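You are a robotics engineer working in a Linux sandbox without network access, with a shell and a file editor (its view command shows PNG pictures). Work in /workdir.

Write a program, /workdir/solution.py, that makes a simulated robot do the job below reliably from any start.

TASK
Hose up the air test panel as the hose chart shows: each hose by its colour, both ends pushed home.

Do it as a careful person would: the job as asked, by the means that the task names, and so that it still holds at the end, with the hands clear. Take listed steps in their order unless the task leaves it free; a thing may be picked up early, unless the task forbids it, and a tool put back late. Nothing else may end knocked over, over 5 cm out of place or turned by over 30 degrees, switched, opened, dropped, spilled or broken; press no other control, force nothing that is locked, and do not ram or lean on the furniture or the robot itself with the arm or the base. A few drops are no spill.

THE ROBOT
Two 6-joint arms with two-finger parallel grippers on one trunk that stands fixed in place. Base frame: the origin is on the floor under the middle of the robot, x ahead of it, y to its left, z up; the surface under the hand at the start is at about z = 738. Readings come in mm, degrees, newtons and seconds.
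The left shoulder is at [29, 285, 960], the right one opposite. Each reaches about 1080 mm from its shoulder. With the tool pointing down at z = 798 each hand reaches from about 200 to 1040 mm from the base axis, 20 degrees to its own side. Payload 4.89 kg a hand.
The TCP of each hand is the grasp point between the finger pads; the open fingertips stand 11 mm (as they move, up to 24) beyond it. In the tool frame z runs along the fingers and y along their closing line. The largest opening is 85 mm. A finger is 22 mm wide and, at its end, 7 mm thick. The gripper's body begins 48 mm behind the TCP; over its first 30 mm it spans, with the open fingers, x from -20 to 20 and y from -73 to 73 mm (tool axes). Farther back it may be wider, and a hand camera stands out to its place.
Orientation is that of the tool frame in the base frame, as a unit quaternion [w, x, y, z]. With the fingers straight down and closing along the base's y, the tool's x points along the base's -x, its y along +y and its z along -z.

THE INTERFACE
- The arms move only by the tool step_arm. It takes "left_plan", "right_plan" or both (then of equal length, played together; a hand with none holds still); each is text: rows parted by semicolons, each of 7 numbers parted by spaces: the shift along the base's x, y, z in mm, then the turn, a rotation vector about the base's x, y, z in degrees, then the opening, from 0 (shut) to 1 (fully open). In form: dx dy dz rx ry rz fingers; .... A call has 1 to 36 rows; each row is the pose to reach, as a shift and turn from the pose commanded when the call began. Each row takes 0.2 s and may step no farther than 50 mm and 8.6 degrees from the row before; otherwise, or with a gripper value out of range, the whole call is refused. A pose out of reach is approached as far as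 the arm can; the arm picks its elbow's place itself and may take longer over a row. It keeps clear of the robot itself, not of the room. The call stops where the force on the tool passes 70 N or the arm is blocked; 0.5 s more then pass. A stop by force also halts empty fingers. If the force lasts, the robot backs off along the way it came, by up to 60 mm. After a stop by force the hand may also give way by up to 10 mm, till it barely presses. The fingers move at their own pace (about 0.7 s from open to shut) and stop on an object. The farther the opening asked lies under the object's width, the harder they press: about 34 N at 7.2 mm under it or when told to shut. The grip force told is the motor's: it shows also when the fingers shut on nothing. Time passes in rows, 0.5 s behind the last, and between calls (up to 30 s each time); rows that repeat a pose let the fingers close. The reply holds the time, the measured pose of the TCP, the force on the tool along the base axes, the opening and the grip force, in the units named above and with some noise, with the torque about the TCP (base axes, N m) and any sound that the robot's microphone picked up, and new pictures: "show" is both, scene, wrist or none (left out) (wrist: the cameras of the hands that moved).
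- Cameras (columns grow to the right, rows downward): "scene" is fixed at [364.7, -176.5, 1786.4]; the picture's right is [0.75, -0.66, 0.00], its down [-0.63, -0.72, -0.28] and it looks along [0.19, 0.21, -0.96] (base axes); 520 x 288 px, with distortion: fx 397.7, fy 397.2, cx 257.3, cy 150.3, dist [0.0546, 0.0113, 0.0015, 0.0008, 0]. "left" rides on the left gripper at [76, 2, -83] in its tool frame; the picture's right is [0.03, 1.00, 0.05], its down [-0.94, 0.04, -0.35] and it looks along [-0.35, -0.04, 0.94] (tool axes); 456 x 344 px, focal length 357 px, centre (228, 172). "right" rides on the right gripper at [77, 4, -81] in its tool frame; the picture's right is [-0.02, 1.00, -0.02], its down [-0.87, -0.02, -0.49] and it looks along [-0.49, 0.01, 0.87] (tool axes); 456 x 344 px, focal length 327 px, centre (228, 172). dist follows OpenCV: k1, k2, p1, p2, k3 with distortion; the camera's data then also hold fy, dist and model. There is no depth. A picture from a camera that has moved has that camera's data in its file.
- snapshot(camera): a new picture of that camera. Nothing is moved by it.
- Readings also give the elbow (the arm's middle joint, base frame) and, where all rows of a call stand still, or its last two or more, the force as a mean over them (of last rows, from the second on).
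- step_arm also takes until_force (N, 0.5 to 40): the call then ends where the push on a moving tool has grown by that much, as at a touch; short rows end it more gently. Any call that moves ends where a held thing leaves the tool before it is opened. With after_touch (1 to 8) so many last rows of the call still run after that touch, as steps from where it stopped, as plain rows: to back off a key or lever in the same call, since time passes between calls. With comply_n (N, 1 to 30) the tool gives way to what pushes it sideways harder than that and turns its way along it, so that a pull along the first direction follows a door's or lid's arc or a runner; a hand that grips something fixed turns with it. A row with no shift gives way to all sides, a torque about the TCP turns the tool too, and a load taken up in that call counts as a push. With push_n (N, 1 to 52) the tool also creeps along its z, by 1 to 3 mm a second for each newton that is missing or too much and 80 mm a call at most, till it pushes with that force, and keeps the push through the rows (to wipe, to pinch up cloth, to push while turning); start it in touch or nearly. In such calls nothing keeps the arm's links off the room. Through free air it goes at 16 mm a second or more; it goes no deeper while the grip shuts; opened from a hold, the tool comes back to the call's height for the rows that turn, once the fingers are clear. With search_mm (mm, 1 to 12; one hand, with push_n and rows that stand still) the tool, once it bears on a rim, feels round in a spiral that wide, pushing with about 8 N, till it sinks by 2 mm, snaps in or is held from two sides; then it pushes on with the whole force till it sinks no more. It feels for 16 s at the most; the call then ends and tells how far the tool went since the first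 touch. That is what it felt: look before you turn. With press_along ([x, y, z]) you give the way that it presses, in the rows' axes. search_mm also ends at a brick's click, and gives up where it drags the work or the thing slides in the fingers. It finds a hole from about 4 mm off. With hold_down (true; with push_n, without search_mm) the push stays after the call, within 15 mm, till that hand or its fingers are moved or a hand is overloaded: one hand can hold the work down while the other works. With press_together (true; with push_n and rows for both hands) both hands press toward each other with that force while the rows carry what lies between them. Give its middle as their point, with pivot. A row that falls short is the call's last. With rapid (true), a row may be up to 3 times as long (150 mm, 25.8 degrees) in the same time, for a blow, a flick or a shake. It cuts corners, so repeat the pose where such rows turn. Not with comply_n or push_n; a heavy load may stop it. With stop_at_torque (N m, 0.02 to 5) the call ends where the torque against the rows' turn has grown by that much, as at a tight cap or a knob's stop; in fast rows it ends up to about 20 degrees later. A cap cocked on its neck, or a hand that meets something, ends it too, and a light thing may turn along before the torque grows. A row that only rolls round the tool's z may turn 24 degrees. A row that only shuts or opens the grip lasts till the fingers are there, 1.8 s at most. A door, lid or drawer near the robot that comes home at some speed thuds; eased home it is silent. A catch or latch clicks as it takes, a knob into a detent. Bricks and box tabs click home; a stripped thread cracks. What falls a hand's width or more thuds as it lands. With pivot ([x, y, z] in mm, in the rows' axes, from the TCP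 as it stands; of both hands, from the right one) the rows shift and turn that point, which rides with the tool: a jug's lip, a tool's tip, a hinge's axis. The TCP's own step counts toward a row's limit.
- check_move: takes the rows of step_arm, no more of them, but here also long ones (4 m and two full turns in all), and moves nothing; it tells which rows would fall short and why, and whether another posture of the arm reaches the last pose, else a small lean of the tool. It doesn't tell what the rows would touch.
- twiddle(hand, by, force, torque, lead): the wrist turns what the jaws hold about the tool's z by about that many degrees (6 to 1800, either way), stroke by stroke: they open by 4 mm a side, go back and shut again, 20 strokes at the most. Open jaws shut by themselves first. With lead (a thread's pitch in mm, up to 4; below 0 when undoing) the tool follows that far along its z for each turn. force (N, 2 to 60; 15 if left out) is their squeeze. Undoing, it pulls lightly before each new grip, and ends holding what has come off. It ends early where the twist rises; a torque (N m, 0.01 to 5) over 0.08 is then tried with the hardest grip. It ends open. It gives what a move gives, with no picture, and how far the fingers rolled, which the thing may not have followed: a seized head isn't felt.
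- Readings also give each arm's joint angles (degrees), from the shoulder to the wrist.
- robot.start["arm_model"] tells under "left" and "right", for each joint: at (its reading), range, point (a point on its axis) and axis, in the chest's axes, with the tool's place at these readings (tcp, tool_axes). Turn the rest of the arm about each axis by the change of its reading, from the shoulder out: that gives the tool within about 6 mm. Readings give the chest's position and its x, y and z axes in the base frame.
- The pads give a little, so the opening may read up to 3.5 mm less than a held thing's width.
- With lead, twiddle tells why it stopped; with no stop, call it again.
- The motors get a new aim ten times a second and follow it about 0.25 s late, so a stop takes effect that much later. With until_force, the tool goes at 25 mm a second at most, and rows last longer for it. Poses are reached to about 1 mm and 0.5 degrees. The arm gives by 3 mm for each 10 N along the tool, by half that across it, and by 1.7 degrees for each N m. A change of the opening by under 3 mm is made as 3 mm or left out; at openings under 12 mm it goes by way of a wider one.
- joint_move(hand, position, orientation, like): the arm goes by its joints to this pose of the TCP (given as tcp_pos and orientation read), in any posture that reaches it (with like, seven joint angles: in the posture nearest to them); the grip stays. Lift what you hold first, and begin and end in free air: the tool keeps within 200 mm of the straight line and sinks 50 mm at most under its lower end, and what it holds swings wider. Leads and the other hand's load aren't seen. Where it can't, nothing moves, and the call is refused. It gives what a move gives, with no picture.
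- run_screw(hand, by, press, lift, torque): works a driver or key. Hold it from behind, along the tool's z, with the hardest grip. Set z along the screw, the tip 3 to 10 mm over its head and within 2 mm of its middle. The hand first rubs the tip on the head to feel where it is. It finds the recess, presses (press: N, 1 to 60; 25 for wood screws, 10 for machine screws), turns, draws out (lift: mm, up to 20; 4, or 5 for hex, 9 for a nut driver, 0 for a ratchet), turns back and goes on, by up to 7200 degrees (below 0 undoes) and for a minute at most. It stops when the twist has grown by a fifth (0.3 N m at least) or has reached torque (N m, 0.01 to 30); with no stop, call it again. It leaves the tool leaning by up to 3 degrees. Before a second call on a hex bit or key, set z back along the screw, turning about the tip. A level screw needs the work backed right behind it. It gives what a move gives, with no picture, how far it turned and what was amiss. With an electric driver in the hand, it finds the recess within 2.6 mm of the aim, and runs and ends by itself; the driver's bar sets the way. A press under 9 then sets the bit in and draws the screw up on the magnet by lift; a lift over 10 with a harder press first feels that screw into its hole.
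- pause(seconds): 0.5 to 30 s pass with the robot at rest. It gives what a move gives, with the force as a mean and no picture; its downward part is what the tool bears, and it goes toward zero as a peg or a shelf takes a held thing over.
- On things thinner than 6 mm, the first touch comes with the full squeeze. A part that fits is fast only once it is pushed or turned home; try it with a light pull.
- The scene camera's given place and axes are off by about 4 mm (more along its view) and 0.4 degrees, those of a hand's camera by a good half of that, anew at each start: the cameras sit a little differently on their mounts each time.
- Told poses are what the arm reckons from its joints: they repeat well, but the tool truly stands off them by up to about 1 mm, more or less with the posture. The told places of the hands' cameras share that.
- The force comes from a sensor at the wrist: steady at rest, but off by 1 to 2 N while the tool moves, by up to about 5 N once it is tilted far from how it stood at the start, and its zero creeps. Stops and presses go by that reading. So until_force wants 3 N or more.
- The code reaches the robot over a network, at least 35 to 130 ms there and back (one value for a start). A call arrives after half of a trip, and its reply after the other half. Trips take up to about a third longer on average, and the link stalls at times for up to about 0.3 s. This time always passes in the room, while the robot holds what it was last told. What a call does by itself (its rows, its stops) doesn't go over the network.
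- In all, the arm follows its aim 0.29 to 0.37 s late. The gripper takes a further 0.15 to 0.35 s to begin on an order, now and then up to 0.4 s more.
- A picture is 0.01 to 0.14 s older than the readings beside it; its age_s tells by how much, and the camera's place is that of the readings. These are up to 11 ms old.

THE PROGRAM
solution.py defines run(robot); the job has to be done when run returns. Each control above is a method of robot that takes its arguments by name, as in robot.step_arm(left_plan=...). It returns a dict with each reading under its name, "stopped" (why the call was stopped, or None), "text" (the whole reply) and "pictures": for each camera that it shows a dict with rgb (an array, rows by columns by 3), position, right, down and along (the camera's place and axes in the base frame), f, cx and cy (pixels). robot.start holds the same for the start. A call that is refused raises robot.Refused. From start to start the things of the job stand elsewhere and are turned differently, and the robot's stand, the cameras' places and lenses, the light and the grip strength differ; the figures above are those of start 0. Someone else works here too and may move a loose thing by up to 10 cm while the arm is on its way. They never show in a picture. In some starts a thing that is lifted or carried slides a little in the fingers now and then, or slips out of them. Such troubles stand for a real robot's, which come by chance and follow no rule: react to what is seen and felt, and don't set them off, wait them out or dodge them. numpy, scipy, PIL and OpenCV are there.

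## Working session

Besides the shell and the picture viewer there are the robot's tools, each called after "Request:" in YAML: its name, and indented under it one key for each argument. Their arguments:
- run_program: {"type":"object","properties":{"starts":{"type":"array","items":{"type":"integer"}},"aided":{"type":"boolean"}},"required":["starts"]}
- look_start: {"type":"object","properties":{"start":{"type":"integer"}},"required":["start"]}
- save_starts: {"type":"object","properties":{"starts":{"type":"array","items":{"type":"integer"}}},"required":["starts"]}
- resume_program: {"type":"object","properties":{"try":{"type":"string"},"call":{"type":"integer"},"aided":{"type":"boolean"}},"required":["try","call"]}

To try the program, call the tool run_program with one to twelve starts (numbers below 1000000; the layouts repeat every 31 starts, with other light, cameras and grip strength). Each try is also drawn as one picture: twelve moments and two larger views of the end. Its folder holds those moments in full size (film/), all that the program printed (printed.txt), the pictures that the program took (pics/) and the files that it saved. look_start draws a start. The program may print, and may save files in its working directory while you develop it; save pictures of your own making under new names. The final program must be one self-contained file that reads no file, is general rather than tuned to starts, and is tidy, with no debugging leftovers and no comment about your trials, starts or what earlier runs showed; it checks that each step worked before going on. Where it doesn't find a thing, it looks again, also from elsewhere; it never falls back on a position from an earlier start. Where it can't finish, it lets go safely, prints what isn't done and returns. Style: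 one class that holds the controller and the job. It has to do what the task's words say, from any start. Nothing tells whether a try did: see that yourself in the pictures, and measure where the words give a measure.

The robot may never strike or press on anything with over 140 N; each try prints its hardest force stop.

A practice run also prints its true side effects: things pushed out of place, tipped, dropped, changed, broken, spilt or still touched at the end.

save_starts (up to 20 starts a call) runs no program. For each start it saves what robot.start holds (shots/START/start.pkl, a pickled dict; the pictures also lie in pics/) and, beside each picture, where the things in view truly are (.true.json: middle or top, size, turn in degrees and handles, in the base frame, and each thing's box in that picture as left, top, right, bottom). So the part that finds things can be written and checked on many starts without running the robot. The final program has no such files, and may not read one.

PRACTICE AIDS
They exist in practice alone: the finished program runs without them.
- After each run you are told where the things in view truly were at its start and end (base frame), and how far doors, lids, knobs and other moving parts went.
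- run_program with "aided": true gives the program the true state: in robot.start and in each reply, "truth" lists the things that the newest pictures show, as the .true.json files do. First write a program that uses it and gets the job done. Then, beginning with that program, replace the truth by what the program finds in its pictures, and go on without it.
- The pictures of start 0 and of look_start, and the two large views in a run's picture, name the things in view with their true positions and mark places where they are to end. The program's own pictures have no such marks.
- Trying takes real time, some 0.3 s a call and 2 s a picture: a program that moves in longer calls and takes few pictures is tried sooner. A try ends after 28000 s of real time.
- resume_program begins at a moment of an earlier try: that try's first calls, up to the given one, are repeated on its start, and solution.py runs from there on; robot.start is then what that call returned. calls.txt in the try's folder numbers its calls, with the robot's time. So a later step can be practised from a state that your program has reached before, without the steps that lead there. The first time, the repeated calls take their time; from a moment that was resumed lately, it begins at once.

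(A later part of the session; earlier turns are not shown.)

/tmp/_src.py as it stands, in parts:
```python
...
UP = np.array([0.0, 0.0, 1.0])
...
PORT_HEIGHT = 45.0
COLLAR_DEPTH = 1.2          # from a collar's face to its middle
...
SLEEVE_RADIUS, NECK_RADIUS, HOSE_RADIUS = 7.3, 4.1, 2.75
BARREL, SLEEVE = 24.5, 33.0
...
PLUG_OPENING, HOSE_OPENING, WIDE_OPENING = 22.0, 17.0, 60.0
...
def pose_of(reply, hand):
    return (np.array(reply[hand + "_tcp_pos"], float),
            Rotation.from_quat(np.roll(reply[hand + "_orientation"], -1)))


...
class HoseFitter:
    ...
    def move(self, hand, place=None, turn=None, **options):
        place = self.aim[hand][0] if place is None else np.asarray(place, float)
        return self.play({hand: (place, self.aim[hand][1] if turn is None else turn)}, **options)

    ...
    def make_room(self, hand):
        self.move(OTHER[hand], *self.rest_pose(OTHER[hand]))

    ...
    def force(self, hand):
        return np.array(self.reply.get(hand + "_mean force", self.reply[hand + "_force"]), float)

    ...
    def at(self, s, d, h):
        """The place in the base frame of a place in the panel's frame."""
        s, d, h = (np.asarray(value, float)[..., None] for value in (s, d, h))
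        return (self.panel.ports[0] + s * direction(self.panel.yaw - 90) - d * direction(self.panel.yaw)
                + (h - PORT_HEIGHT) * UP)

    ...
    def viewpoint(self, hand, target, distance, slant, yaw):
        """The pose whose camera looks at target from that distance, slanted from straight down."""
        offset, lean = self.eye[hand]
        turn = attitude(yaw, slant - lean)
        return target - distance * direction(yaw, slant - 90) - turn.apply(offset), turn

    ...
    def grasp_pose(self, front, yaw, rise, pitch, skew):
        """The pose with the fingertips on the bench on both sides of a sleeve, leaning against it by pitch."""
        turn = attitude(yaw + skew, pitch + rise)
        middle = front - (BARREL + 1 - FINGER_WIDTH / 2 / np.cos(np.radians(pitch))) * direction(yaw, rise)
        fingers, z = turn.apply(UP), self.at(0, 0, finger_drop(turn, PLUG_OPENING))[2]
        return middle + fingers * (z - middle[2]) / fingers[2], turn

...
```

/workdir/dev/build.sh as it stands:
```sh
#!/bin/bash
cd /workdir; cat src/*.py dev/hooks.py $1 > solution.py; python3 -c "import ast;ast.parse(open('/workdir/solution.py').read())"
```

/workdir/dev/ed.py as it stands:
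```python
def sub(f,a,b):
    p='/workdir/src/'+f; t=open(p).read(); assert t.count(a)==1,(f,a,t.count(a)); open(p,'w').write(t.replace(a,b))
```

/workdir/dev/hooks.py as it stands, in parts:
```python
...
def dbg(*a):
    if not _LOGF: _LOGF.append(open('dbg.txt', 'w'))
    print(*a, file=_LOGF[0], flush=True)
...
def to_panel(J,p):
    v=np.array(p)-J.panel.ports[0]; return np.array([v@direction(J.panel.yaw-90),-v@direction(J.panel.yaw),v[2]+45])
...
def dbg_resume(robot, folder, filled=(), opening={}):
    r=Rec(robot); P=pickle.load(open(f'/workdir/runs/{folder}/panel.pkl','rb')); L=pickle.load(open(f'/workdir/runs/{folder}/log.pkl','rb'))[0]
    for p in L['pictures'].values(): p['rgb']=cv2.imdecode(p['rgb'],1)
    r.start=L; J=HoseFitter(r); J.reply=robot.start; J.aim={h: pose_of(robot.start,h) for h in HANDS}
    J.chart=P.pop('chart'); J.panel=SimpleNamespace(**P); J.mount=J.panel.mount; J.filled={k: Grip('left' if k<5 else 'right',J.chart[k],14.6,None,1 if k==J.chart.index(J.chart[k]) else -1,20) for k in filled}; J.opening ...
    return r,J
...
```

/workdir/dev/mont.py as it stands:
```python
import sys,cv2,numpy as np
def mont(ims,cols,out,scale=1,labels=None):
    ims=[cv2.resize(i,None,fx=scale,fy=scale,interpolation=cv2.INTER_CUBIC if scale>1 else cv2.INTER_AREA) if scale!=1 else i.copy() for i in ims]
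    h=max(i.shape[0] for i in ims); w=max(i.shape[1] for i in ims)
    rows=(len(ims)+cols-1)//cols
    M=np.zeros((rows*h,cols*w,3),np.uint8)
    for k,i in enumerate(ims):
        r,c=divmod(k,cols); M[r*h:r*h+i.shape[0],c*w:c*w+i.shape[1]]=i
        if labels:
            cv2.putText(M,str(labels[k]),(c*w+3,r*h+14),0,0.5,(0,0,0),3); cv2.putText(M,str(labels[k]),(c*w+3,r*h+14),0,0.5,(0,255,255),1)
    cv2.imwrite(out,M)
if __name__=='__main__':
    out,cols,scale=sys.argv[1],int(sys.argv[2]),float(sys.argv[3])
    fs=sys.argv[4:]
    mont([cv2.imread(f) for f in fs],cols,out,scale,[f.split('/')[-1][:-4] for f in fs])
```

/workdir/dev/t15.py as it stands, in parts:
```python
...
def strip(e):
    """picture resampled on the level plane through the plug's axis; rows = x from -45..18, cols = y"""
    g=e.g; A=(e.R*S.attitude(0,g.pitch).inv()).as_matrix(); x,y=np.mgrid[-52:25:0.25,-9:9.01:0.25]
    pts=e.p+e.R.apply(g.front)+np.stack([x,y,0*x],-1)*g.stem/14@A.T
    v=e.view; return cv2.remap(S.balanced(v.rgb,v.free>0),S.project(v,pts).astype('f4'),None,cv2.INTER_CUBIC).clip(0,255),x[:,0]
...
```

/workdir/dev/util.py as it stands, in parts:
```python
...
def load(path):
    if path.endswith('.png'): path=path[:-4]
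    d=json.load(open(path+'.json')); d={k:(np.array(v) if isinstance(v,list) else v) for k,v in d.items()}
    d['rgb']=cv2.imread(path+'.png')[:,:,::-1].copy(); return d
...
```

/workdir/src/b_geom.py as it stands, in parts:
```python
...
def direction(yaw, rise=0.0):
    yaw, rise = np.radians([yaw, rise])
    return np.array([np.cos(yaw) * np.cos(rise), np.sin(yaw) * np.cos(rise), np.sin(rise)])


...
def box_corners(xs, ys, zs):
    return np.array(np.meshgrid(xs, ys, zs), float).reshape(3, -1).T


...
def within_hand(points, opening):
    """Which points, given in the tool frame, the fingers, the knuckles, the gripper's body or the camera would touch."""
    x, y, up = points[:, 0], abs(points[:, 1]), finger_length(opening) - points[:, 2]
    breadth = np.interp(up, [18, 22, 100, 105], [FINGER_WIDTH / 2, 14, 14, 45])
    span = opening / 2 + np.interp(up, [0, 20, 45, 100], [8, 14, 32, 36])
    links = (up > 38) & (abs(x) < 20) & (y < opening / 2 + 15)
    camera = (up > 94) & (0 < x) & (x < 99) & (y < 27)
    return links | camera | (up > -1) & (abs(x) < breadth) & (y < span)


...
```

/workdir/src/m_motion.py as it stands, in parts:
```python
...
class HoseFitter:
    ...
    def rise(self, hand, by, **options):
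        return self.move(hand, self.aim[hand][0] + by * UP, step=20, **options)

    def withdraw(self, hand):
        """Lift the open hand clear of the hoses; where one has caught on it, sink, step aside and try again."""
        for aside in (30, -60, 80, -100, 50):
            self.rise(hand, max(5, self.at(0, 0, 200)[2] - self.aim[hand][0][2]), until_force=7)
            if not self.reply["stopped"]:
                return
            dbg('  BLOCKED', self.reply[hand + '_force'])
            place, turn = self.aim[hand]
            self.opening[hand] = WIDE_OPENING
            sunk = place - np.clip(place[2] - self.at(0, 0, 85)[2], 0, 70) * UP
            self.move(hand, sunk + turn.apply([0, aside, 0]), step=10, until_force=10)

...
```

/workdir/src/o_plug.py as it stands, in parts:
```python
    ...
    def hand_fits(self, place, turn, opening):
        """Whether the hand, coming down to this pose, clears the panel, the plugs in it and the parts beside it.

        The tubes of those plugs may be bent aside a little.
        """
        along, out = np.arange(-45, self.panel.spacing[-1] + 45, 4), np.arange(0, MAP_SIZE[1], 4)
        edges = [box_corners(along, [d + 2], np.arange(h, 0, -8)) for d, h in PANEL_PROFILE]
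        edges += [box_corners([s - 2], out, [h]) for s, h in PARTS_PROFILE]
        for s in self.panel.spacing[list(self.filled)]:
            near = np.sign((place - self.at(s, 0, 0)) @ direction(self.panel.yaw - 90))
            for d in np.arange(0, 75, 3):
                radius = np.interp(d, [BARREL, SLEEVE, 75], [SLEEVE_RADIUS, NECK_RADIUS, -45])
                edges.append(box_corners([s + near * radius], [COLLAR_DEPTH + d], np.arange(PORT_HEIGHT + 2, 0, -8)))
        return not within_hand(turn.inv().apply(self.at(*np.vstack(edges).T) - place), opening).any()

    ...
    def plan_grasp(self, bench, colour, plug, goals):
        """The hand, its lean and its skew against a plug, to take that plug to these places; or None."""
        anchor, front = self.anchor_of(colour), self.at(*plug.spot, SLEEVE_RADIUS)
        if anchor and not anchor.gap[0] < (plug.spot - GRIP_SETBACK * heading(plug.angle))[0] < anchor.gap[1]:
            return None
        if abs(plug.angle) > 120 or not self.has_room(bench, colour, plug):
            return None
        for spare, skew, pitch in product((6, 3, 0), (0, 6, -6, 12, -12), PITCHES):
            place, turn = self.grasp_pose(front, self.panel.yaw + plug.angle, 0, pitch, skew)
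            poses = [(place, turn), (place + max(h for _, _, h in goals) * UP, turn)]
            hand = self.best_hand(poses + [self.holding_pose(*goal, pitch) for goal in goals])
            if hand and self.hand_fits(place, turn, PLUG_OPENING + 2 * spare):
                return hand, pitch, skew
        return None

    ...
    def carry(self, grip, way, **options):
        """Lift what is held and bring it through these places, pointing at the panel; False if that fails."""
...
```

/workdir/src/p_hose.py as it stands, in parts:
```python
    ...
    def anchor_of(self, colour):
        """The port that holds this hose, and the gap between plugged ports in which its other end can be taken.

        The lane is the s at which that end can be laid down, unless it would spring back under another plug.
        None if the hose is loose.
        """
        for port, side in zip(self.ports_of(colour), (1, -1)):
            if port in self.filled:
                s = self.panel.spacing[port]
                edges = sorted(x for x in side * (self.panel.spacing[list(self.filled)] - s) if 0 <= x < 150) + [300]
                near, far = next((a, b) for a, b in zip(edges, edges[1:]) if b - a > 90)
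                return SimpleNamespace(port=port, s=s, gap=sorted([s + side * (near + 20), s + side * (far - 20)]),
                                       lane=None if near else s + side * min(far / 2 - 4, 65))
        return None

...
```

```bash
cd /workdir; cat runs/026_start8/dbg.txt
```

```text
up 8 span 22.2 [ 0.  -1.2 -0.4]
up 16 span 23.7 [ 0.2 -1.1  0.6]
up 24 span 23.9 [ 0.3 -1.6  0.7]
up 32 span 24.0 [-0.5 -0.3 -0.6]
up 40 span 34.1 [-0.1  0.6  0.1]
36 10 0 35 40:[-1.3  1.3  0. ] 30:[-0.7  1.2  0.1] 20:[-1.1  1.1  0.7] 12:[-1.4  1.  -0.6] 6:[-1.3  1.2  0.4] 1.5:[-1.   0.6  2.2]
30 10 0 35 40:[-1.3  1.4  0.2] 30:[-1.  -0.2  1.5] 20:[-1.8 -0.8  0.6] 12:[-1.   0.6 -0.1] 6:[-1.3  0.9  0.5] 1.5:[-0.4  0.3  4. ]
25 10 0 35 40:[-2.4  0.2  2.6] 30:[-2.2 -0.2 -0.9]
  BLOCKED [-5.0, -2.0, -1.1]
  BLOCKED [-1.0, -4.4, -1.9]
  BLOCKED [-4.2, 1.8, -0.1]
  BLOCKED [-4.4, -1.7, 1.1]
  BLOCKED [-1.0, 4.6, 0.4]
25 10 12 35 40:[-0.5  1.  -0.4] 30:[-1.4 -2.   3.5] 20:[-1.8 -2.6  2.3] 12:[-1.2  1.7 -0.1] 6:[-1.1  1.6  0.1] 1.5:[-1.4  1.4  1.2]
34 33 -24 30 40:[-0.8  1.1  2.9] 30:[ 1.   2.5 14.8]
23 28 -18 35 40:[-0.9  0.8  0. ] 30:[-0.5  1.1  0. ] 20:[-0.8  0.7 -0.1] 12:[-1.2  0.8  0.4] 6:[-0.7  1.5  0.1] 1.5:[-1.2  1.   0.2]
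23 28 -6 35 40:[-1.1  1.4 -0. ] 30:[-1.5  0.6 -0.2] 20:[-1.   1.7  0.4] 12:[-1.6  1.4 -0. ] 6:[-1.   1.3  0.4] 1.5:[-0.5  1.2  0.8]
26 37 -12 35 40:[-0.6  1.2 -0.1] 30:[-1.1  1.  -0.2] 20:[-1.1  1.2  0.4] 12:[-1.3  1.2  0.7] 6:[-0.8  1.4  0.6] 1.5:[-0.3  1.7  1. ]
26 37 -12 20 40:[-0.6  1.   0.3] 30:[-0.   1.4  0.7] 20:[-0.4  0.4  0.5] 12:[-0.4  1.1  0.4] 6:[0.  1.2 1.1] 1.5:[-0.4  1.2  0.3]
```

```bash
cd /workdir; ls runs/026_start8 runs/026_start8/film; tail -n 75 runs/026_start8/calls.txt | head -34 | cut -c1-220
```

```text
runs/026_start8:
calls.txt
dbg.txt
film
film.png
pics
printed.txt
solution.py

runs/026_start8/film:
00_847s.png
01_847s.png
02_897s.png
03_897s.png
04_945s.png
05_945s.png
06_999s.png
07_999s.png
08_1052s.png
09_1052s.png
10_1083s.png
11_1083s.png
423 889.1 s step_arm
424 896.9 s step_arm
425 898.4 s step_arm
426 901.8 s step_arm
427 903.5 s step_arm
428 905.3 s step_arm
429 907.0 s step_arm
430 908.5 s step_arm
431 910.1 s step_arm
432 917.9 s step_arm
433 919.4 s step_arm
434 922.8 s step_arm
435 924.5 s step_arm
436 926.2 s step_arm
437 928.0 s step_arm
438 929.5 s step_arm
439 931.1 s step_arm
440 938.9 s step_arm
441 940.4 s step_arm
442 943.7 s step_arm
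443 945.2 s step_arm
444 951.5 s step_arm
445 953.0 s step_arm
446 956.3 s step_arm
447 958.1 s step_arm
448 959.8 s step_arm
449 961.5 s step_arm
450 963.1 s step_arm
451 964.6 s step_arm
452 966.5 s step_arm
453 967.8 s step_arm
454 969.0 s step_arm
455 972.3 s step_arm
456 973.5 s step_arm
```

```bash
cd /workdir; cat > dev/run_exp4.py <<'E'
def run(robot):
    r,J=dbg_resume(robot,'016_start8',[0,1,2,3,4,6]); h='right'; s=J.panel.spacing[6]
    def st(tag): dbg(tag,to_panel(J,pose_of(J.reply,h)[0]).round(1),J.force(h).round(1),J.reply['stopped'])
    try:
        J.make_room(h); J.opening[h]=PLUG_OPENING; n=0
        for off,d,a,pitch in ((25,10,0,35),(27,10,0,35)):
            place,turn=J.grasp_pose(J.at(s+off,d,7.3)+J.panel.offset[h]*[1,1,0],J.panel.yaw+a,-4,pitch,0)
            J.move(h,place+80*UP,turn)
            J.move('left',*J.viewpoint('left',J.at(s+10,30,50),300,55,J.panel.yaw-55))
            for z in (40,30,20,12,6,1.5,20,40,60,100):
                ok=J.move(h,place+z*UP,step=4,settle=2,until_force=12); st(z)
                if not ok or z==1.5:
                    cv2.imwrite(f'v{n}.png',J.robot.snapshot(camera='left')['pictures']['left']['rgb'][:,:,::-1]); n+=1
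    except Exception: dbg(traceback.format_exc()); print('EXC')
E
dev/build.sh dev/run_exp4.py
```

```text
(no output)
```

Request:
resume_program:
  try: "016_start8"
  call: 406
  aided: true

```text
start 8: the program ran to its end; ended at 905 s after 32 calls; force stops 0; side effects: none; picture: runs/027_start8/film.png
truly, at the start (base frame, mm): green air hose middle [581.0, 379.0, 752.0]; green hose plug middle [663.0, 317.0, 755.0], turned -151.0 degrees; green hose plug middle [613.0, 289.0, 755.0], turned -128.0 degrees; blue air hose middle [569.0, 127.0, 752.0]; blue hose plug middle [650.0, 190.0, 755.0], turned -71.0 degrees; blue hose plug middle [670.0, 128.0, 755.0], turned -71.0 degrees; black air hose middle [535.0, -16.0, 752.0]; black hose plug middle [600.0, 48.0, 755.0], turned -50.0 degrees; black hose plug middle [636.0, 10.0, 755.0], turned -46.0 degrees; yellow air hose middle [547.0, -69.0, 756.0]; yellow hose plug middle [657.0, -82.0, 756.0], turned -101.0 degrees; yellow hose plug middle [589.0, -165.0, 755.0], turned -137.0 degrees; red air hose middle [586.0, -279.0, 752.0]; red hose plug middle [647.0, -196.0, 755.0], turned -56.0 degrees; red hose plug middle [684.0, -252.0, 755.0], turned -55.0 degrees; black regulator bonnet middle [605.0, -403.0, 785.0], turned -56.0 degrees
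truly, at the end (base frame, mm): green air hose middle [345.0, -87.0, 752.0]; green hose plug middle [439.0, -57.0, 756.0], turned -94.0 degrees; green hose plug middle [439.0, -90.0, 756.0], turned -64.0 degrees; blue air hose middle [612.0, 245.0, 783.0]; blue hose plug middle [705.0, 306.0, 793.0], turned -88.0 degrees; black air hose middle [341.0, -232.0, 752.0]; black hose plug middle [429.0, -188.0, 756.0], turned -69.0 degrees; black hose plug middle [440.0, -282.0, 755.0], turned -87.0 degrees; yellow air hose middle [621.0, 160.0, 785.0]; yellow hose plug middle [706.0, 256.0, 793.0], turned -88.0 degrees; yellow hose plug middle [709.0, 66.0, 793.0], turned -90.0 degrees; red air hose middle [622.0, 37.0, 789.0]; red hose plug middle [708.0, 131.0, 793.0], turned -88.0 degrees; red hose plug middle [710.0, -58.0, 794.0], turned -93.0 degrees; hose chart middle [913.0, 14.0, 872.0], turned -89.0 degrees; black regulator bonnet middle [605.0, -403.0, 785.0], turned -56.0 degrees
```

```bash
cd /workdir; cut -c1-200 runs/027_start8/dbg.txt; python3 - <<'E'
import sys,glob; sys.path.insert(0,'dev')
from mont import *
f=sorted(glob.glob('runs/027_start8/v*.png')); print(f)
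mont([cv2.imread(x)[::-1,::-1][40:260,110:350].copy() for x in f[:6]],3,'dev/a.png',2,[x[-6:] for x in f[:6]])
E
```

```text
40 [390.6  33.6  67.7] [-1.9  0.2  2.8] None
30 [390.9  34.3  66.7] [-1.3  1.2 -0.7] stopped in row 4 (right hand): the force on the tool changed by as much as was asked; the commanded pose now lies on the row's line, as far along as the tool go
20 [390.6  34.3  64.8] [-1.7 -0.2  1.8] stopped in row 4 (right hand): the force on the tool changed by as much as was asked; the commanded pose now lies on the row's line, as far along as the tool go
12 [390.8  34.7  64. ] [-6.4 -1.2  2. ] stopped in row 4 (right hand): the force on the tool changed by as much as was asked; the commanded pose now lies on the row's line, as far along as the tool go
6 [391.1  34.6  62.2] [-4.6 -1.2  1.8] stopped in row 4 (right hand): the force on the tool changed by as much as was asked; the commanded pose now lies on the row's line, as far along as the tool got
1.5 [391.   32.3  29.6] [-3.4 -5.7  4.3] None
20 [392.7  33.6  39.2] [-3.4 -5.6 -9.9] stopped in row 7 (right hand): the force on the tool changed by as much as was asked; the commanded pose now lies on the row's line, as far along as the tool go
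40 [389.8  33.   67.3] [-1.8 -1.  -1.2] None
60 [389.3  32.8  87.3] [-0.9  1.5 -1. ] None
100 [389.4  32.9 127.8] [-1.3  1.5 -0.9] None
40 [390.8  32.8  67.6] [-1.   0.7  0.3] None
30 [391.4  33.2  62.3] [-2.7 -1.6  9.4] None
20 [392.1  32.7  48.6] [-1.5 -2.8  2.8] None
12 [393.1  32.9  41.3] [-1.2 -4.1  4.2] None
6 [392.6  33.5  34.7] [-1.9 -3.8  3. ] None
1.5 [392.   33.5  30. ] [-2.6 -1.8  2.6] None
20 [392.9  34.2  43.5] [-5.2 -3.7 -8. ] None
40 [391.7  33.   67.6] [-1.  -0.4 -1.4] None
60 [391.4  33.1  87.6] [-1.5  1.5 -0.3] None
100 [391.3  33.3 127.3] [-0.8  1.6 -0.9] None
['runs/027_start8/v0.png', 'runs/027_start8/v1.png', 'runs/027_start8/v2.png', 'runs/027_start8/v3.png', 'runs/027_start8/v4.png', 'runs/027_start8/v5.png', 'runs/027_start8/v6.png']
```

View /workdir/dev/a.png

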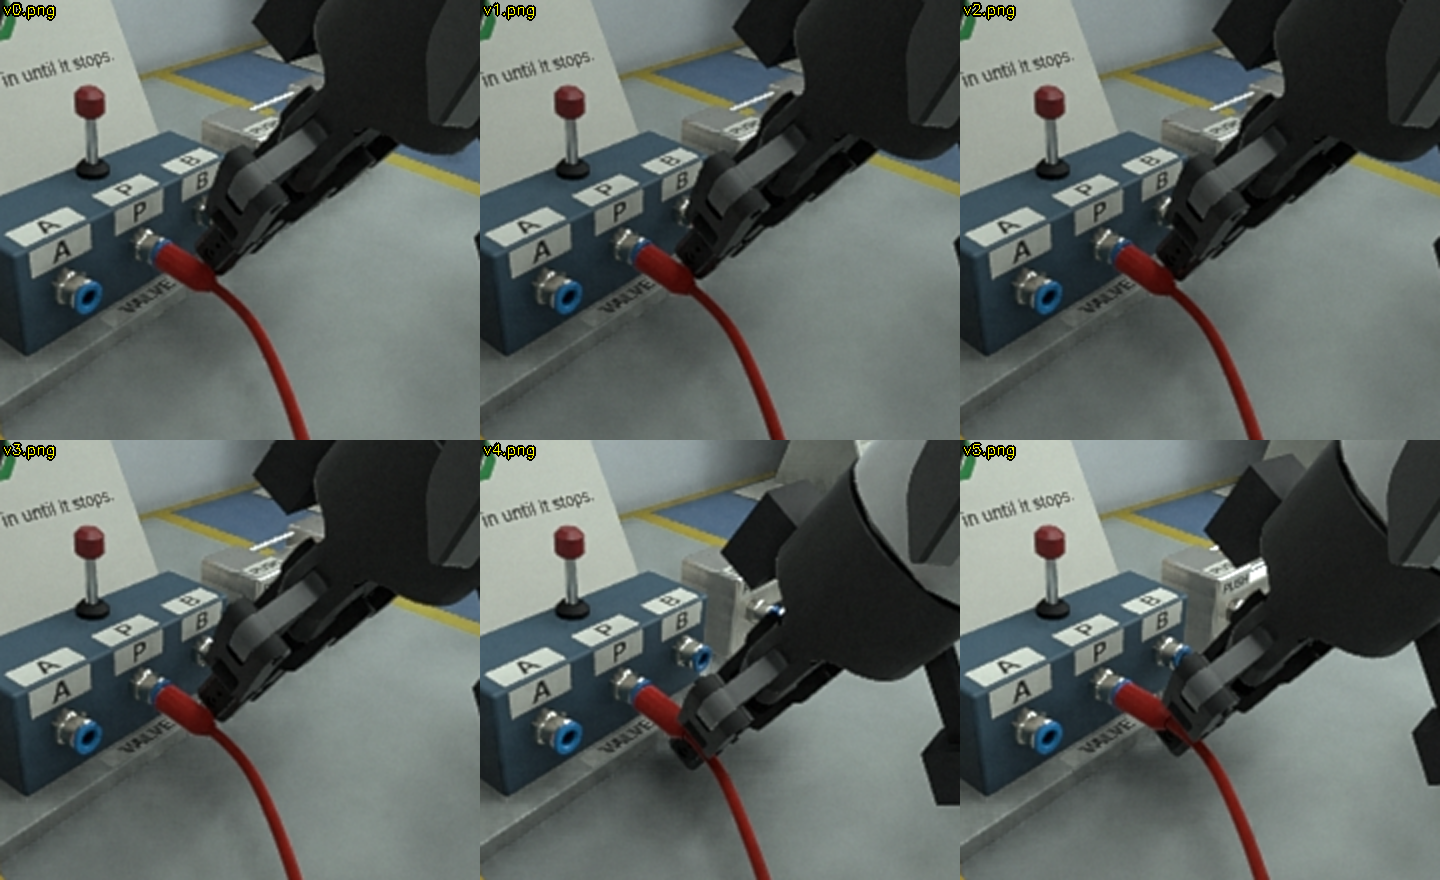

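```bash
cd /workdir; python3 - <<'E'
import sys; sys.path.insert(0,'dev')
from ed import sub
sub('b_geom.py','np.interp(up, [0, 20, 45, 100], [8, 14, 32, 36])','np.interp(up, [0, 12, 39, 48, 100], [9, 12, 12, 30, 36])')
sub('o_plug.py','''            near = np.sign((place - self.at(s, 0, 0)) @ direction(self.panel.yaw - 90))
            for d in np.arange(0, 75, 3):
                radius = np.interp(d, [BARREL, SLEEVE, 75], [SLEEVE_RADIUS, NECK_RADIUS, -22])
                edges.append(box_corners([s + near * radius], [COLLAR_DEPTH + d], np.arange(PORT_HEIGHT + 2, 0, -8)))
''','''            for d in range(0, 58, 3):
                radius, top = (np.interp(d, [BARREL, SLEEVE, 58], [SLEEVE_RADIUS, NECK_RADIUS, end]) for end in (0, -24))
                edges.append(box_corners([s - radius, s + radius], [d], np.arange(PORT_HEIGHT + top, 0, -6)))
''')
sub('o_plug.py','may be bent aside a little','may be bent down a little')
sub('o_plug.py','product((6, 3, 0),','product((5, 2, 0),')
sub('p_hose.py','(near + 20), s + side * (far - 20)','(near + 15), s + side * (far - 15)')
sub('m_motion.py','''        for aside in (30, -60, 80, -100, 50):
            self.rise(hand, max(5, self.at(0, 0, 200)[2] - self.aim[hand][0][2]), until_force=7)
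            if not self.reply["stopped"]:
                return
            dbg('  BLOCKED', self.reply[hand + '_force'])
            place, turn = self.aim[hand]
            self.opening[hand] = WIDE_OPENING
''','''        for aside in (0, 5, -10, 30, -60, 80, -100, 50):
            self.rise(hand, max(5, self.at(0, 0, 200)[2] - self.aim[hand][0][2]), until_force=12)
            if not self.reply["stopped"]:
                return
            dbg('  BLOCKED', self.reply[hand + '_force'])
            place, turn = self.aim[hand]
            if abs(aside) > 10:
                self.opening[hand] = WIDE_OPENING
''')
E
python3 dev/why.py 025 5:15,19,20,22,27 8:19,23 11:7,13 6:10 7:8,12 9:18 | cut -c1-140;  python3 dev/why.py 016 7:8,14 8:8 6:6 11:9 | cut -c1-140
```

```text
5 15 black [524  33] -24 1.04 gap [  14. -171.] room True  15rn 20rn 25rn 30rn 35rn ('right', 25, 12)
5 19 black [562   9] -18 1.1 gap [ 52. -13.] room True  15ry 20ry 25ry 30ry 35ry ('right', 25, 0)
5 20 black [555  -1] -12 1.06 gap [ 45. -20.] room True  15rn 20rn 25rn 30rn 35rn None
5 22 black [531   9] 0 1.19 gap [ 21. -44.] room True  15ry 20ry 25ry 30ry 35ry ('right', 25, 0)
5 27 black [513  28] -18 1.08 gap [   3. -182.] room True  15rn 20rn 25rn 30rn 35rn None
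8 19 black [516  37] -24 1.21 gap [   6. -179.] room True  15rn 20rn 25rn 30rn 35rn None
8 23 black [545   9] 6 1.2 gap [ 35. -30.] room True  15ry 20ry 25ry 30ry 35ry ('right', 20, 0)
11 7 yellow [145  11] 0 1.19 gap [   5. -185.] room True  15ln 20ln 25ln 30ln 35ln None
11 13 yellow [194  10] -30 1.17 gap [ 54. -26.] room True  15ln 20ly 25ln 30ln 35ln ('left', 15, 12)
6 10 red [287  14] -12 1.2 gap [  27. -168.] room True  15ln 20ly 25ly 30ly 35ly ('left', 20, 6)
7 8 red [296  45] -36 1.2 gap [  36. -159.] room True  15ry 20ry 25ry 30ry 35ry ('right', 15, 0)
7 12 black [532  39] -30 0.96 gap [  22. -163.] room True  15ry 20ry 25ry 30ry 35ry ('right', 15, 6)
9 18 red [326   9] -18 1.19 gap [ 66. -19.] room True  15ly 20ly 25ly 30ly 35ly ('left', 15, 0)
7 8 red [297  47] -36 1.19 gap [  37. -158.] room True  15ry 20ry 25ry 30ry 35ry ('right', 15, 0)
7 14 black [534  41] -30 0.91 gap [  24. -161.] room True  15ry 20ry 25ry 30ry 35ry ('right', 30, 0)
8 8 red [289  33] -30 1.19 gap [  29. -166.] room True  15ry 20ry 25ry 30ry 35ry ('right', 15, 6)
6 6 yellow [171  44] -36 1.2 gap [  31. -159.] room True  15ly 20ly 25ly 30ly 35ly ('left', 15, 0)
11 9 yellow [141   9] 6 1.15 gap [   1. -189.] room True  15ln 20ln 25ln 30ln 35ln NoneTraceback (most recent call last):
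  File "<stdin>", line 4, in <module>
  File "/workdir/dev/ed.py", line 2, in sub
    p='/workdir/src/'+f; t=open(p).read(); assert t.count(a)==1,(f,a,t.count(a)); open(p,'w').write(t.replace(a,b))
                                                  ^^^^^^^^^^^^^
AssertionError: ('o_plug.py', '            near = np.sign((place - self.at(s, 0, 0)) @ direction(self.panel.yaw - 90))\n            for d in np.arange(0, 75, 3):\n                radius = np.interp(d, [BARREL, SLEEVE, 75], [SLEEVE_RADIUS, NECK_RADIUS, -22])\n                edges.append(box_corners([s + near * radius], [COLLAR_DEPTH + d], np.arange(PORT_HEIGHT + 2, 0, -8)))\n', 0)
```

```bash
cd /workdir; python3 - <<'E'
import sys; sys.path.insert(0,'dev')
from ed import sub
sub('o_plug.py','''            near = np.sign((place - self.at(s, 0, 0)) @ direction(self.panel.yaw - 90))
            for d in np.arange(0, 75, 3):
                radius = np.interp(d, [BARREL, SLEEVE, 75], [SLEEVE_RADIUS, NECK_RADIUS, -45])
                edges.append(box_corners([s + near * radius], [COLLAR_DEPTH + d], np.arange(PORT_HEIGHT + 2, 0, -8)))
''','''            for d in range(0, 58, 3):
                radius, top = (np.interp(d, [BARREL, SLEEVE, 58], [SLEEVE_RADIUS, NECK_RADIUS, end]) for end in (0, -24))
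                edges.append(box_corners([s - radius, s + radius], [d], np.arange(PORT_HEIGHT + top, 0, -6)))
''')
sub('o_plug.py','may be bent aside a little','may be bent down a little')
sub('o_plug.py','product((6, 3, 0),','product((5, 2, 0),')
sub('p_hose.py','(near + 20), s + side * (far - 20)','(near + 15), s + side * (far - 15)')
sub('m_motion.py','''        for aside in (30, -60, 80, -100, 50):
            self.rise(hand, max(5, self.at(0, 0, 200)[2] - self.aim[hand][0][2]), until_force=7)
            if not self.reply["stopped"]:
                return
            dbg('  BLOCKED', self.reply[hand + '_force'])
            place, turn = self.aim[hand]
            self.opening[hand] = WIDE_OPENING
''','''        for aside in (0, 5, -10, 30, -60, 80, -100, 50):
            self.rise(hand, max(5, self.at(0, 0, 200)[2] - self.aim[hand][0][2]), until_force=12)
            if not self.reply["stopped"]:
                return
            dbg('  BLOCKED', self.reply[hand + '_force'])
            place, turn = self.aim[hand]
            if abs(aside) > 10:
                self.opening[hand] = WIDE_OPENING
''')
E
python3 dev/why.py 025 5:15,19,20,22,27 8:19,23 11:7,13 6:10 7:12 | cut -c1-140; grep -n "def put_aside" -A18 src/o_plug.py
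```

```text
5 15 black [524  33] -24 1.04 gap [  19. -176.] room True  15rn 20rn 25rn 30rn 35rn ('right', 25, 12)
5 19 black [562   9] -18 1.1 gap [ 57. -18.] room True  15rn 20ry 25ry 30ry 35ry ('right', 25, 0)
5 20 black [555  -1] -12 1.06 gap [ 50. -25.] room True  15rn 20rn 25rn 30rn 35rn None
5 22 black [531   9] 0 1.19 gap [ 26. -49.] room True  15rn 20rn 25ry 30ry 35ry ('right', 30, 0)
5 27 black [513  28] -18 1.08 gap [   8. -187.] room True  15rn 20rn 25rn 30rn 35rn None
8 19 black [516  37] -24 1.21 gap [  11. -184.] room True  15rn 20rn 25rn 30rn 35rn None
8 23 black [545   9] 6 1.2 gap [ 40. -35.] room True  15ry 20ry 25ry 30ry 35ry ('right', 30, 0)
11 7 yellow [145  11] 0 1.19 gap [  10. -190.] room True  15ln 20ln 25ln 30ln 35ln None
11 13 yellow [194  10] -30 1.17 gap [ 59. -31.] room True  15ln 20ly 25ln 30ln 35ln ('left', 25, 6)
6 10 red [287  14] -12 1.2 gap [  32. -173.] room True  15ln 20ln 25ln 30ly 35ly ('left', 35, 0)
7 12 black [532  39] -30 0.96 gap [  27. -168.] room True  15ry 20ry 25ry 30ry 35ry ('right', 20, 0)
154:    def put_aside(self, bench, grip):
155-        """Lay the held hose out on clear bench, so that its plugs can be taken."""
156-        anchor = self.anchor_of(grip.colour)
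157-        if anchor:
158-            s = anchor.gap[0] + 70 if anchor.lane is None else anchor.lane
159-            there = self.carry(grip, [(s, max(55, 25 + grip.lead), 13 if grip.lead else 75)], until_force=7)
160-        else:
161-            s, d = self.parking_place(bench, grip)
162-            landing = (s + (25 + grip.lead / 2) * grip.side, d + grip.lead / 2)
163-            there = self.carry(grip, [(*landing, CARRY_HEIGHT), (*landing, LANDING_HEIGHT), (s, d + grip.lead, 40)])
164-        if there:
165-            place, turn = self.aim[grip.hand]
166-            self.move(grip.hand, np.r_[place[:2], self.at(0, 0, finger_drop(turn, 0) + 1.5)[2]], step=4, until_force=6)
167-        self.let_go(grip.hand, WIDE_OPENING if there else PLUG_OPENING + 3)
168-
169-    def let_go(self, hand, opening=PLUG_OPENING + 3):
170-        self.set_fingers(hand, opening)
171-        self.withdraw(hand)
```

```bash
cd /workdir; python3 - <<'E'
import sys; sys.path.insert(0,'dev')
from ed import sub
sub('o_plug.py','''        if anchor:
            s = anchor.gap[0] + 70 if anchor.lane is None else anchor.lane
            there = self.carry(grip, [(s, max(55, 25 + grip.lead), 13 if grip.lead else 75)], until_force=7)
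''','''        if anchor and anchor.lane is None:
            there = self.carry(grip._replace(yaw=-35), [(anchor.gap[0] + 50, 55, 75)], until_force=7)
        elif anchor:
            there = self.carry(grip, [(anchor.lane, max(40, 25 + grip.lead), 13 if grip.lead else 75)], until_force=7)
''')
E
python3 - <<'E'
import re
for run,port in (('2','9 False'),('6','6 False'),('9','1 False')):
    t=open(f'/workdir/runs/025_start{run}/dbg.txt').read(); i=t.index('plugged '+port); j=t.rindex('\n  plug ',0,i)
    print('=====',run)
    for l in t[j:i].split('\n'):
        if l.startswith('     ['):
            v=[[float(x) for x in g.split()] for g in re.findall(r'\[([^\]]*)\]',l)]
            print(f'  {v[1][0]:.1f} F{v[2][0]:.0f},{v[2][1]:.0f},{v[2][2]:.0f} w{l.split("]")[-2].split()[1]}',end=';')
        elif 'truth' not in l: print(l[:110])
E
```

```text
===== 2

  plug black right 15 [568 100] -60 -1 [ -0.45   0.77  -0.26 -60.57  -1.74   0.92]
  touch right -0.1 True
  width 14.4 z vision-rest -0.0 35.0
   inhand err [-0.34 -0.49  0.91] tilt -1.4 front [-14.04   0.    23.64]
   inhand err [0.19 0.46 1.76] tilt -1.3 front [-14.04   0.    23.64]
  -15.6 F0,-0,0 w14.4;  -13.1 F0,0,0 w14.4;  -11.6 F-5,-0,0 w14.4;  -11.7 F-13,0,1 w14.4;  -11.6 F-20,0,3 w14.4;  pressed 0 0 outside
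  -15.4 F-0,0,0 w14.4;  -13.4 F-2,1,0 w14.4;  -13.4 F-7,-0,1 w14.4;  -13.3 F-19,-1,4 w14.4;  pressed 7 0 outside
  -15.3 F0,-0,-1 w14.4;  -13.4 F-2,0,0 w14.4;  -13.4 F-8,-0,1 w14.4;  -13.3 F-19,-2,3 w14.4;  pressed -7 0 outside
  -15.6 F0,0,0 w14.4;  -13.3 F-1,-1,1 w14.4;  -13.4 F-11,-2,2 w14.4;  -13.4 F-18,-2,3 w14.4;  pressed 14 0 outside
  -15.5 F-0,-0,-0 w14.4;  -13.5 F-3,-0,-0 w14.4;  -13.5 F-12,-1,1 w14.4;  -13.6 F-20,-2,2 w14.4;  pressed 0 3 outside
  -15.5 F-0,-0,-0 w14.4;  -13.6 F-3,1,0 w14.4;  -13.5 F-12,1,2 w14.4;  -13.4 F-20,0,3 w14.4;  pressed 0 -3 outside
  -15.6 F-1,0,-1 w14.4;  -13.3 F-1,0,-0 w14.4;  -13.3 F-8,-0,0 w14.4;  -13.3 F-19,-1,3 w14.4;  pressed -14 0 outside
  
===== 6

  plug red left 35 [290  39] -36 -1 [ -0.78   0.64  -0.34 -28.86 -13.07   0.99]
  touch left 0.8 True
  width 14.7 z vision-rest -1.2 43.6
   inhand err [-2.06 -0.4   0.83] tilt 5.1 front [-9.81  0.   25.7 ]
   inhand err [-1.84  0.35  1.33] tilt 5.9 front [-9.81  0.   25.7 ]
  -17.1 F0,-0,-0 w14.7;  -14.6 F-0,-1,-0 w14.7;  -12.9 F-3,0,-1 w14.7;  -11.9 F-7,1,1 w14.7;  -10.8 F-11,0,-0 w14.7;  -8.8 F-16,2,-0 w14.7;  -8.6 F-21,3,2 w14.7;  -8.4 F-26,2,1 w14.7;  -8.1 F-33,1,1 w14.7;  -8.0 F-39,0,2 w14.7;  -6.4 F-40,0,0 w14.7;  -6.1 F-47,1,0 w14.7;  -5.2 F-48,0,0 w14.7;  -4.2 F-49,1,1 w14.7;  -2.2 F-49,1,1 w14.7;  -1.2 F-51,-1,1 w14.7;  1.1 F-49,1,-0 w14.7;  1.1 F-51,0,-1 w14.7;  1.1 F-58,2,2 w14.7;  pressed 0 0 stuck
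  again 4.8 stuck
  
===== 9

  plug yellow left 15 [ 74 277] 0 1 [ 0.72 -1.94 -0.73 -2.63 -0.61  0.96]
  touch left 0.6 True
  width 14.1 z vision-rest -1.1 39.7
   inhand err [-1.04 -0.01 -0.78] tilt 0.6 front [-13.53   0.    24.12]
   inhand err [-1.61  0.13 -0.56] tilt 4.1 front [-13.53   0.    24.12]
  -15.8 F0,-0,-0 w14.1;  -13.5 F0,0,-1 w14.1;  -11.9 F-2,-0,-2 w14.1;  -10.5 F-4,-0,-1 w14.1;  -9.3 F-10,1,1 w14.1;  -6.7 F-11,1,-0 w14.1;  -6.3 F-16,0,1 w14.1;  -5.6 F-20,0,2 w14.1;  -5.3 F-27,2,3 w14.1;  -4.9 F-33,1,2 w14.1;  -4.0 F-37,1,1 w14.1;  -3.0 F-41,-0,1 w14.1;  -0.8 F-43,1,-1 w14.1;  2.1 F-43,1,-1 w14.1;  3.5 F-44,-0,-1 w14.1;  3.5 F-50,1,1 w14.1;  3.6 F-56,0,2 w14.1;  3.6 F-61,0,1 w14.1;  pressed 0 0 stuck
  -8.9 F-5,-2,0 w4.9;  -8.8 F-12,-0,2 w4.9;  -8.8 F-21,1,1 w4.9;  -8.7 F-27,2,2 w4.9;  -8.6 F-33,1,2 w4.9;  -8.2 F-41,1,3 w4.9;  -8.1 F-49,1,3 w4.9;  -8.0 F-53,1,1 w4.9;  -8.2 F-57,1,0 w4.9;  -8.0 F-61,1,1 w4.9;  again 8.4 stuck
  
```

```bash
cd /workdir; python3 - <<'E'
import sys,pickle,re,glob,numpy as np,ast
for run,port in (('6','6 False'),('9','1 False')):
    t=open(f'/workdir/runs/025_start{run}/dbg.txt').read(); i=t.index('plugged '+port); c0=int(re.findall(r'call (\d+)',t[:i])[-1]); c1=int(re.findall(r'call (\d+)',t[i:])[0])
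    L=pickle.load(open(f'/workdir/runs/025_start{run}/log.pkl','rb'))
    print(run,[(c,round(np.linalg.norm(L[c]['left_force'])),L[c]['left_gripper_width'],L[c]['text'].partition('heard:')[2][:12].strip()) for c in range(c0+26,c1-8) if 'left_force' in L[c]])
R=[]
for f in glob.glob('/workdir/runs/0[12][2569]_start*/dbg.txt'):
    t=open(f).read()
    for m in re.finditer(r'  plug (\w+) \w+ (\d+) \[\s*(-?\d+)\s+(-?\d+)\] \S+ \S+ \[([^\]]*)\]\n   truth (.*) tcp.*\n  touch.*\n  width (\S+).*\n   inhand err \[([^\]]*)\] tilt (\S+)',t):
        v=[float(x) for x in m.group(5).split()]; T=ast.literal_eval(m.group(6)); sp=np.array([int(m.group(3)),int(m.group(4))])
        tt=min(T,key=lambda q:np.linalg.norm(q[0][:2]-sp)); 
        R.append((m.group(1)=='black',any(q[0][2]>40 for q in T),v[4],tt[2],float(m.group(9)),v[5],float(m.group(7)),*[float(x) for x in m.group(8).split()]))
R=np.array(R); np.set_printoptions(precision=2,suppress=True)
for b in (0,1):
  for a in (0,1):
    X=R[(R[:,0]==b)&(R[:,1]==a)]; held=X[:,2]+X[:,4]
    k=np.polyfit(X[:,2],held,1)
    print('black',b,'anch',a,len(X),'fit',X[:,2].mean().round(1),X[:,2].std().round(1),'true',X[:,3].mean().round(1),X[:,3].std().round(1),'tilt err',X[:,4].mean().round(1),X[:,4].std().round(1),abs(X[:,4]).max(),'reg',k,(held-np.polyval(k,X[:,2])).std().round(1),'size*14.6-width',(X[:,5]*14.6-X[:,6]).mean().round(2),(X[:,5]*14.6-X[:,6]).std().round(2),'err',X[:,7:].mean(0),X[:,7:].std(0))
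E
```

```text
6 [(290, 42, 14.7, ''), (291, 48, 14.7, ''), (292, 50, 14.7, ''), (293, 51, 14.7, ''), (294, 51, 14.7, ''), (295, 52, 14.7, ''), (296, 50, 14.7, ''), (297, 53, 14.7, ''), (298, 60, 14.7, ''), (299, 3, 14.7, ''), (300, 2, 19.5, ''), (301, 1, 19.5, ''), (302, 4, 4.8, ''), (303, 1, 19.8, ''), (304, 2, 19.8, ''), (305, 2, 14.7, '')]
9 [(220, 20, 14.1, ''), (221, 27, 14.1, ''), (222, 34, 14.1, ''), (223, 36, 14.1, ''), (224, 41, 14.1, ''), (225, 43, 14.1, ''), (226, 42, 14.1, ''), (227, 44, 14.1, ''), (228, 50, 14.1, ''), (229, 56, 14.1, ''), (230, 61, 14.1, ''), (231, 2, 14.1, ''), (232, 2, 20.1, ''), (233, 1, 20.1, ''), (234, 8, 8.4, ''), (235, 9, 4.9, ''), (236, 13, 4.9, ''), (237, 20, 4.9, ''), (238, 29, 4.9, ''), (239, 36, 4.9, ''), (240, 41, 4.9, ''), (241, 49, 4.9, ''), (242, 57, 4.9, ''), (243, 61, 4.9, ''), (244, 65, 4.9, ''), (245, 69, 4.9, ''), (246, 2, 4.9, ''), (247, 1, 20.1, ''), (248, 1, 20.1, ''), (249, 1, 14.1, ''), (250, 1, 14.1, ''), (251, 1, 14.1, '')]
black 0 anch 0 198 fit -0.6 2.0 true -0.0 2.1 tilt err 0.5 0.6 2.2 reg [0.99 0.54] 0.6 size*14.6-width -0.17 0.32 err [ 0.92 -0.01 -0.64] [5.16 0.42 1.8 ]
black 0 anch 1 109 fit -4.0 2.6 true -3.1 2.5 tilt err 1.1 0.9 5.1 reg [0.87 0.56] 0.8 size*14.6-width -0.46 0.25 err [ 1.29 -0.13 -0.47] [5.55 0.44 1.25]
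black 1 anch 0 70 fit 0.2 2.1 true 0.5 2.3 tilt err 0.2 0.6 1.9 reg [1.08 0.23] 0.5 size*14.6-width -0.39 0.16 err [-0.76  0.01  0.08] [0.5  0.44 0.47]
black 1 anch 1 14 fit -4.1 2.6 true -4.6 3.0 tilt err -0.5 1.5 3.3 reg [ 1.01 -0.49] 1.5 size*14.6-width -0.8 0.26 err [-0.72 -0.02  0.16] [0.51 0.54 0.47]
```

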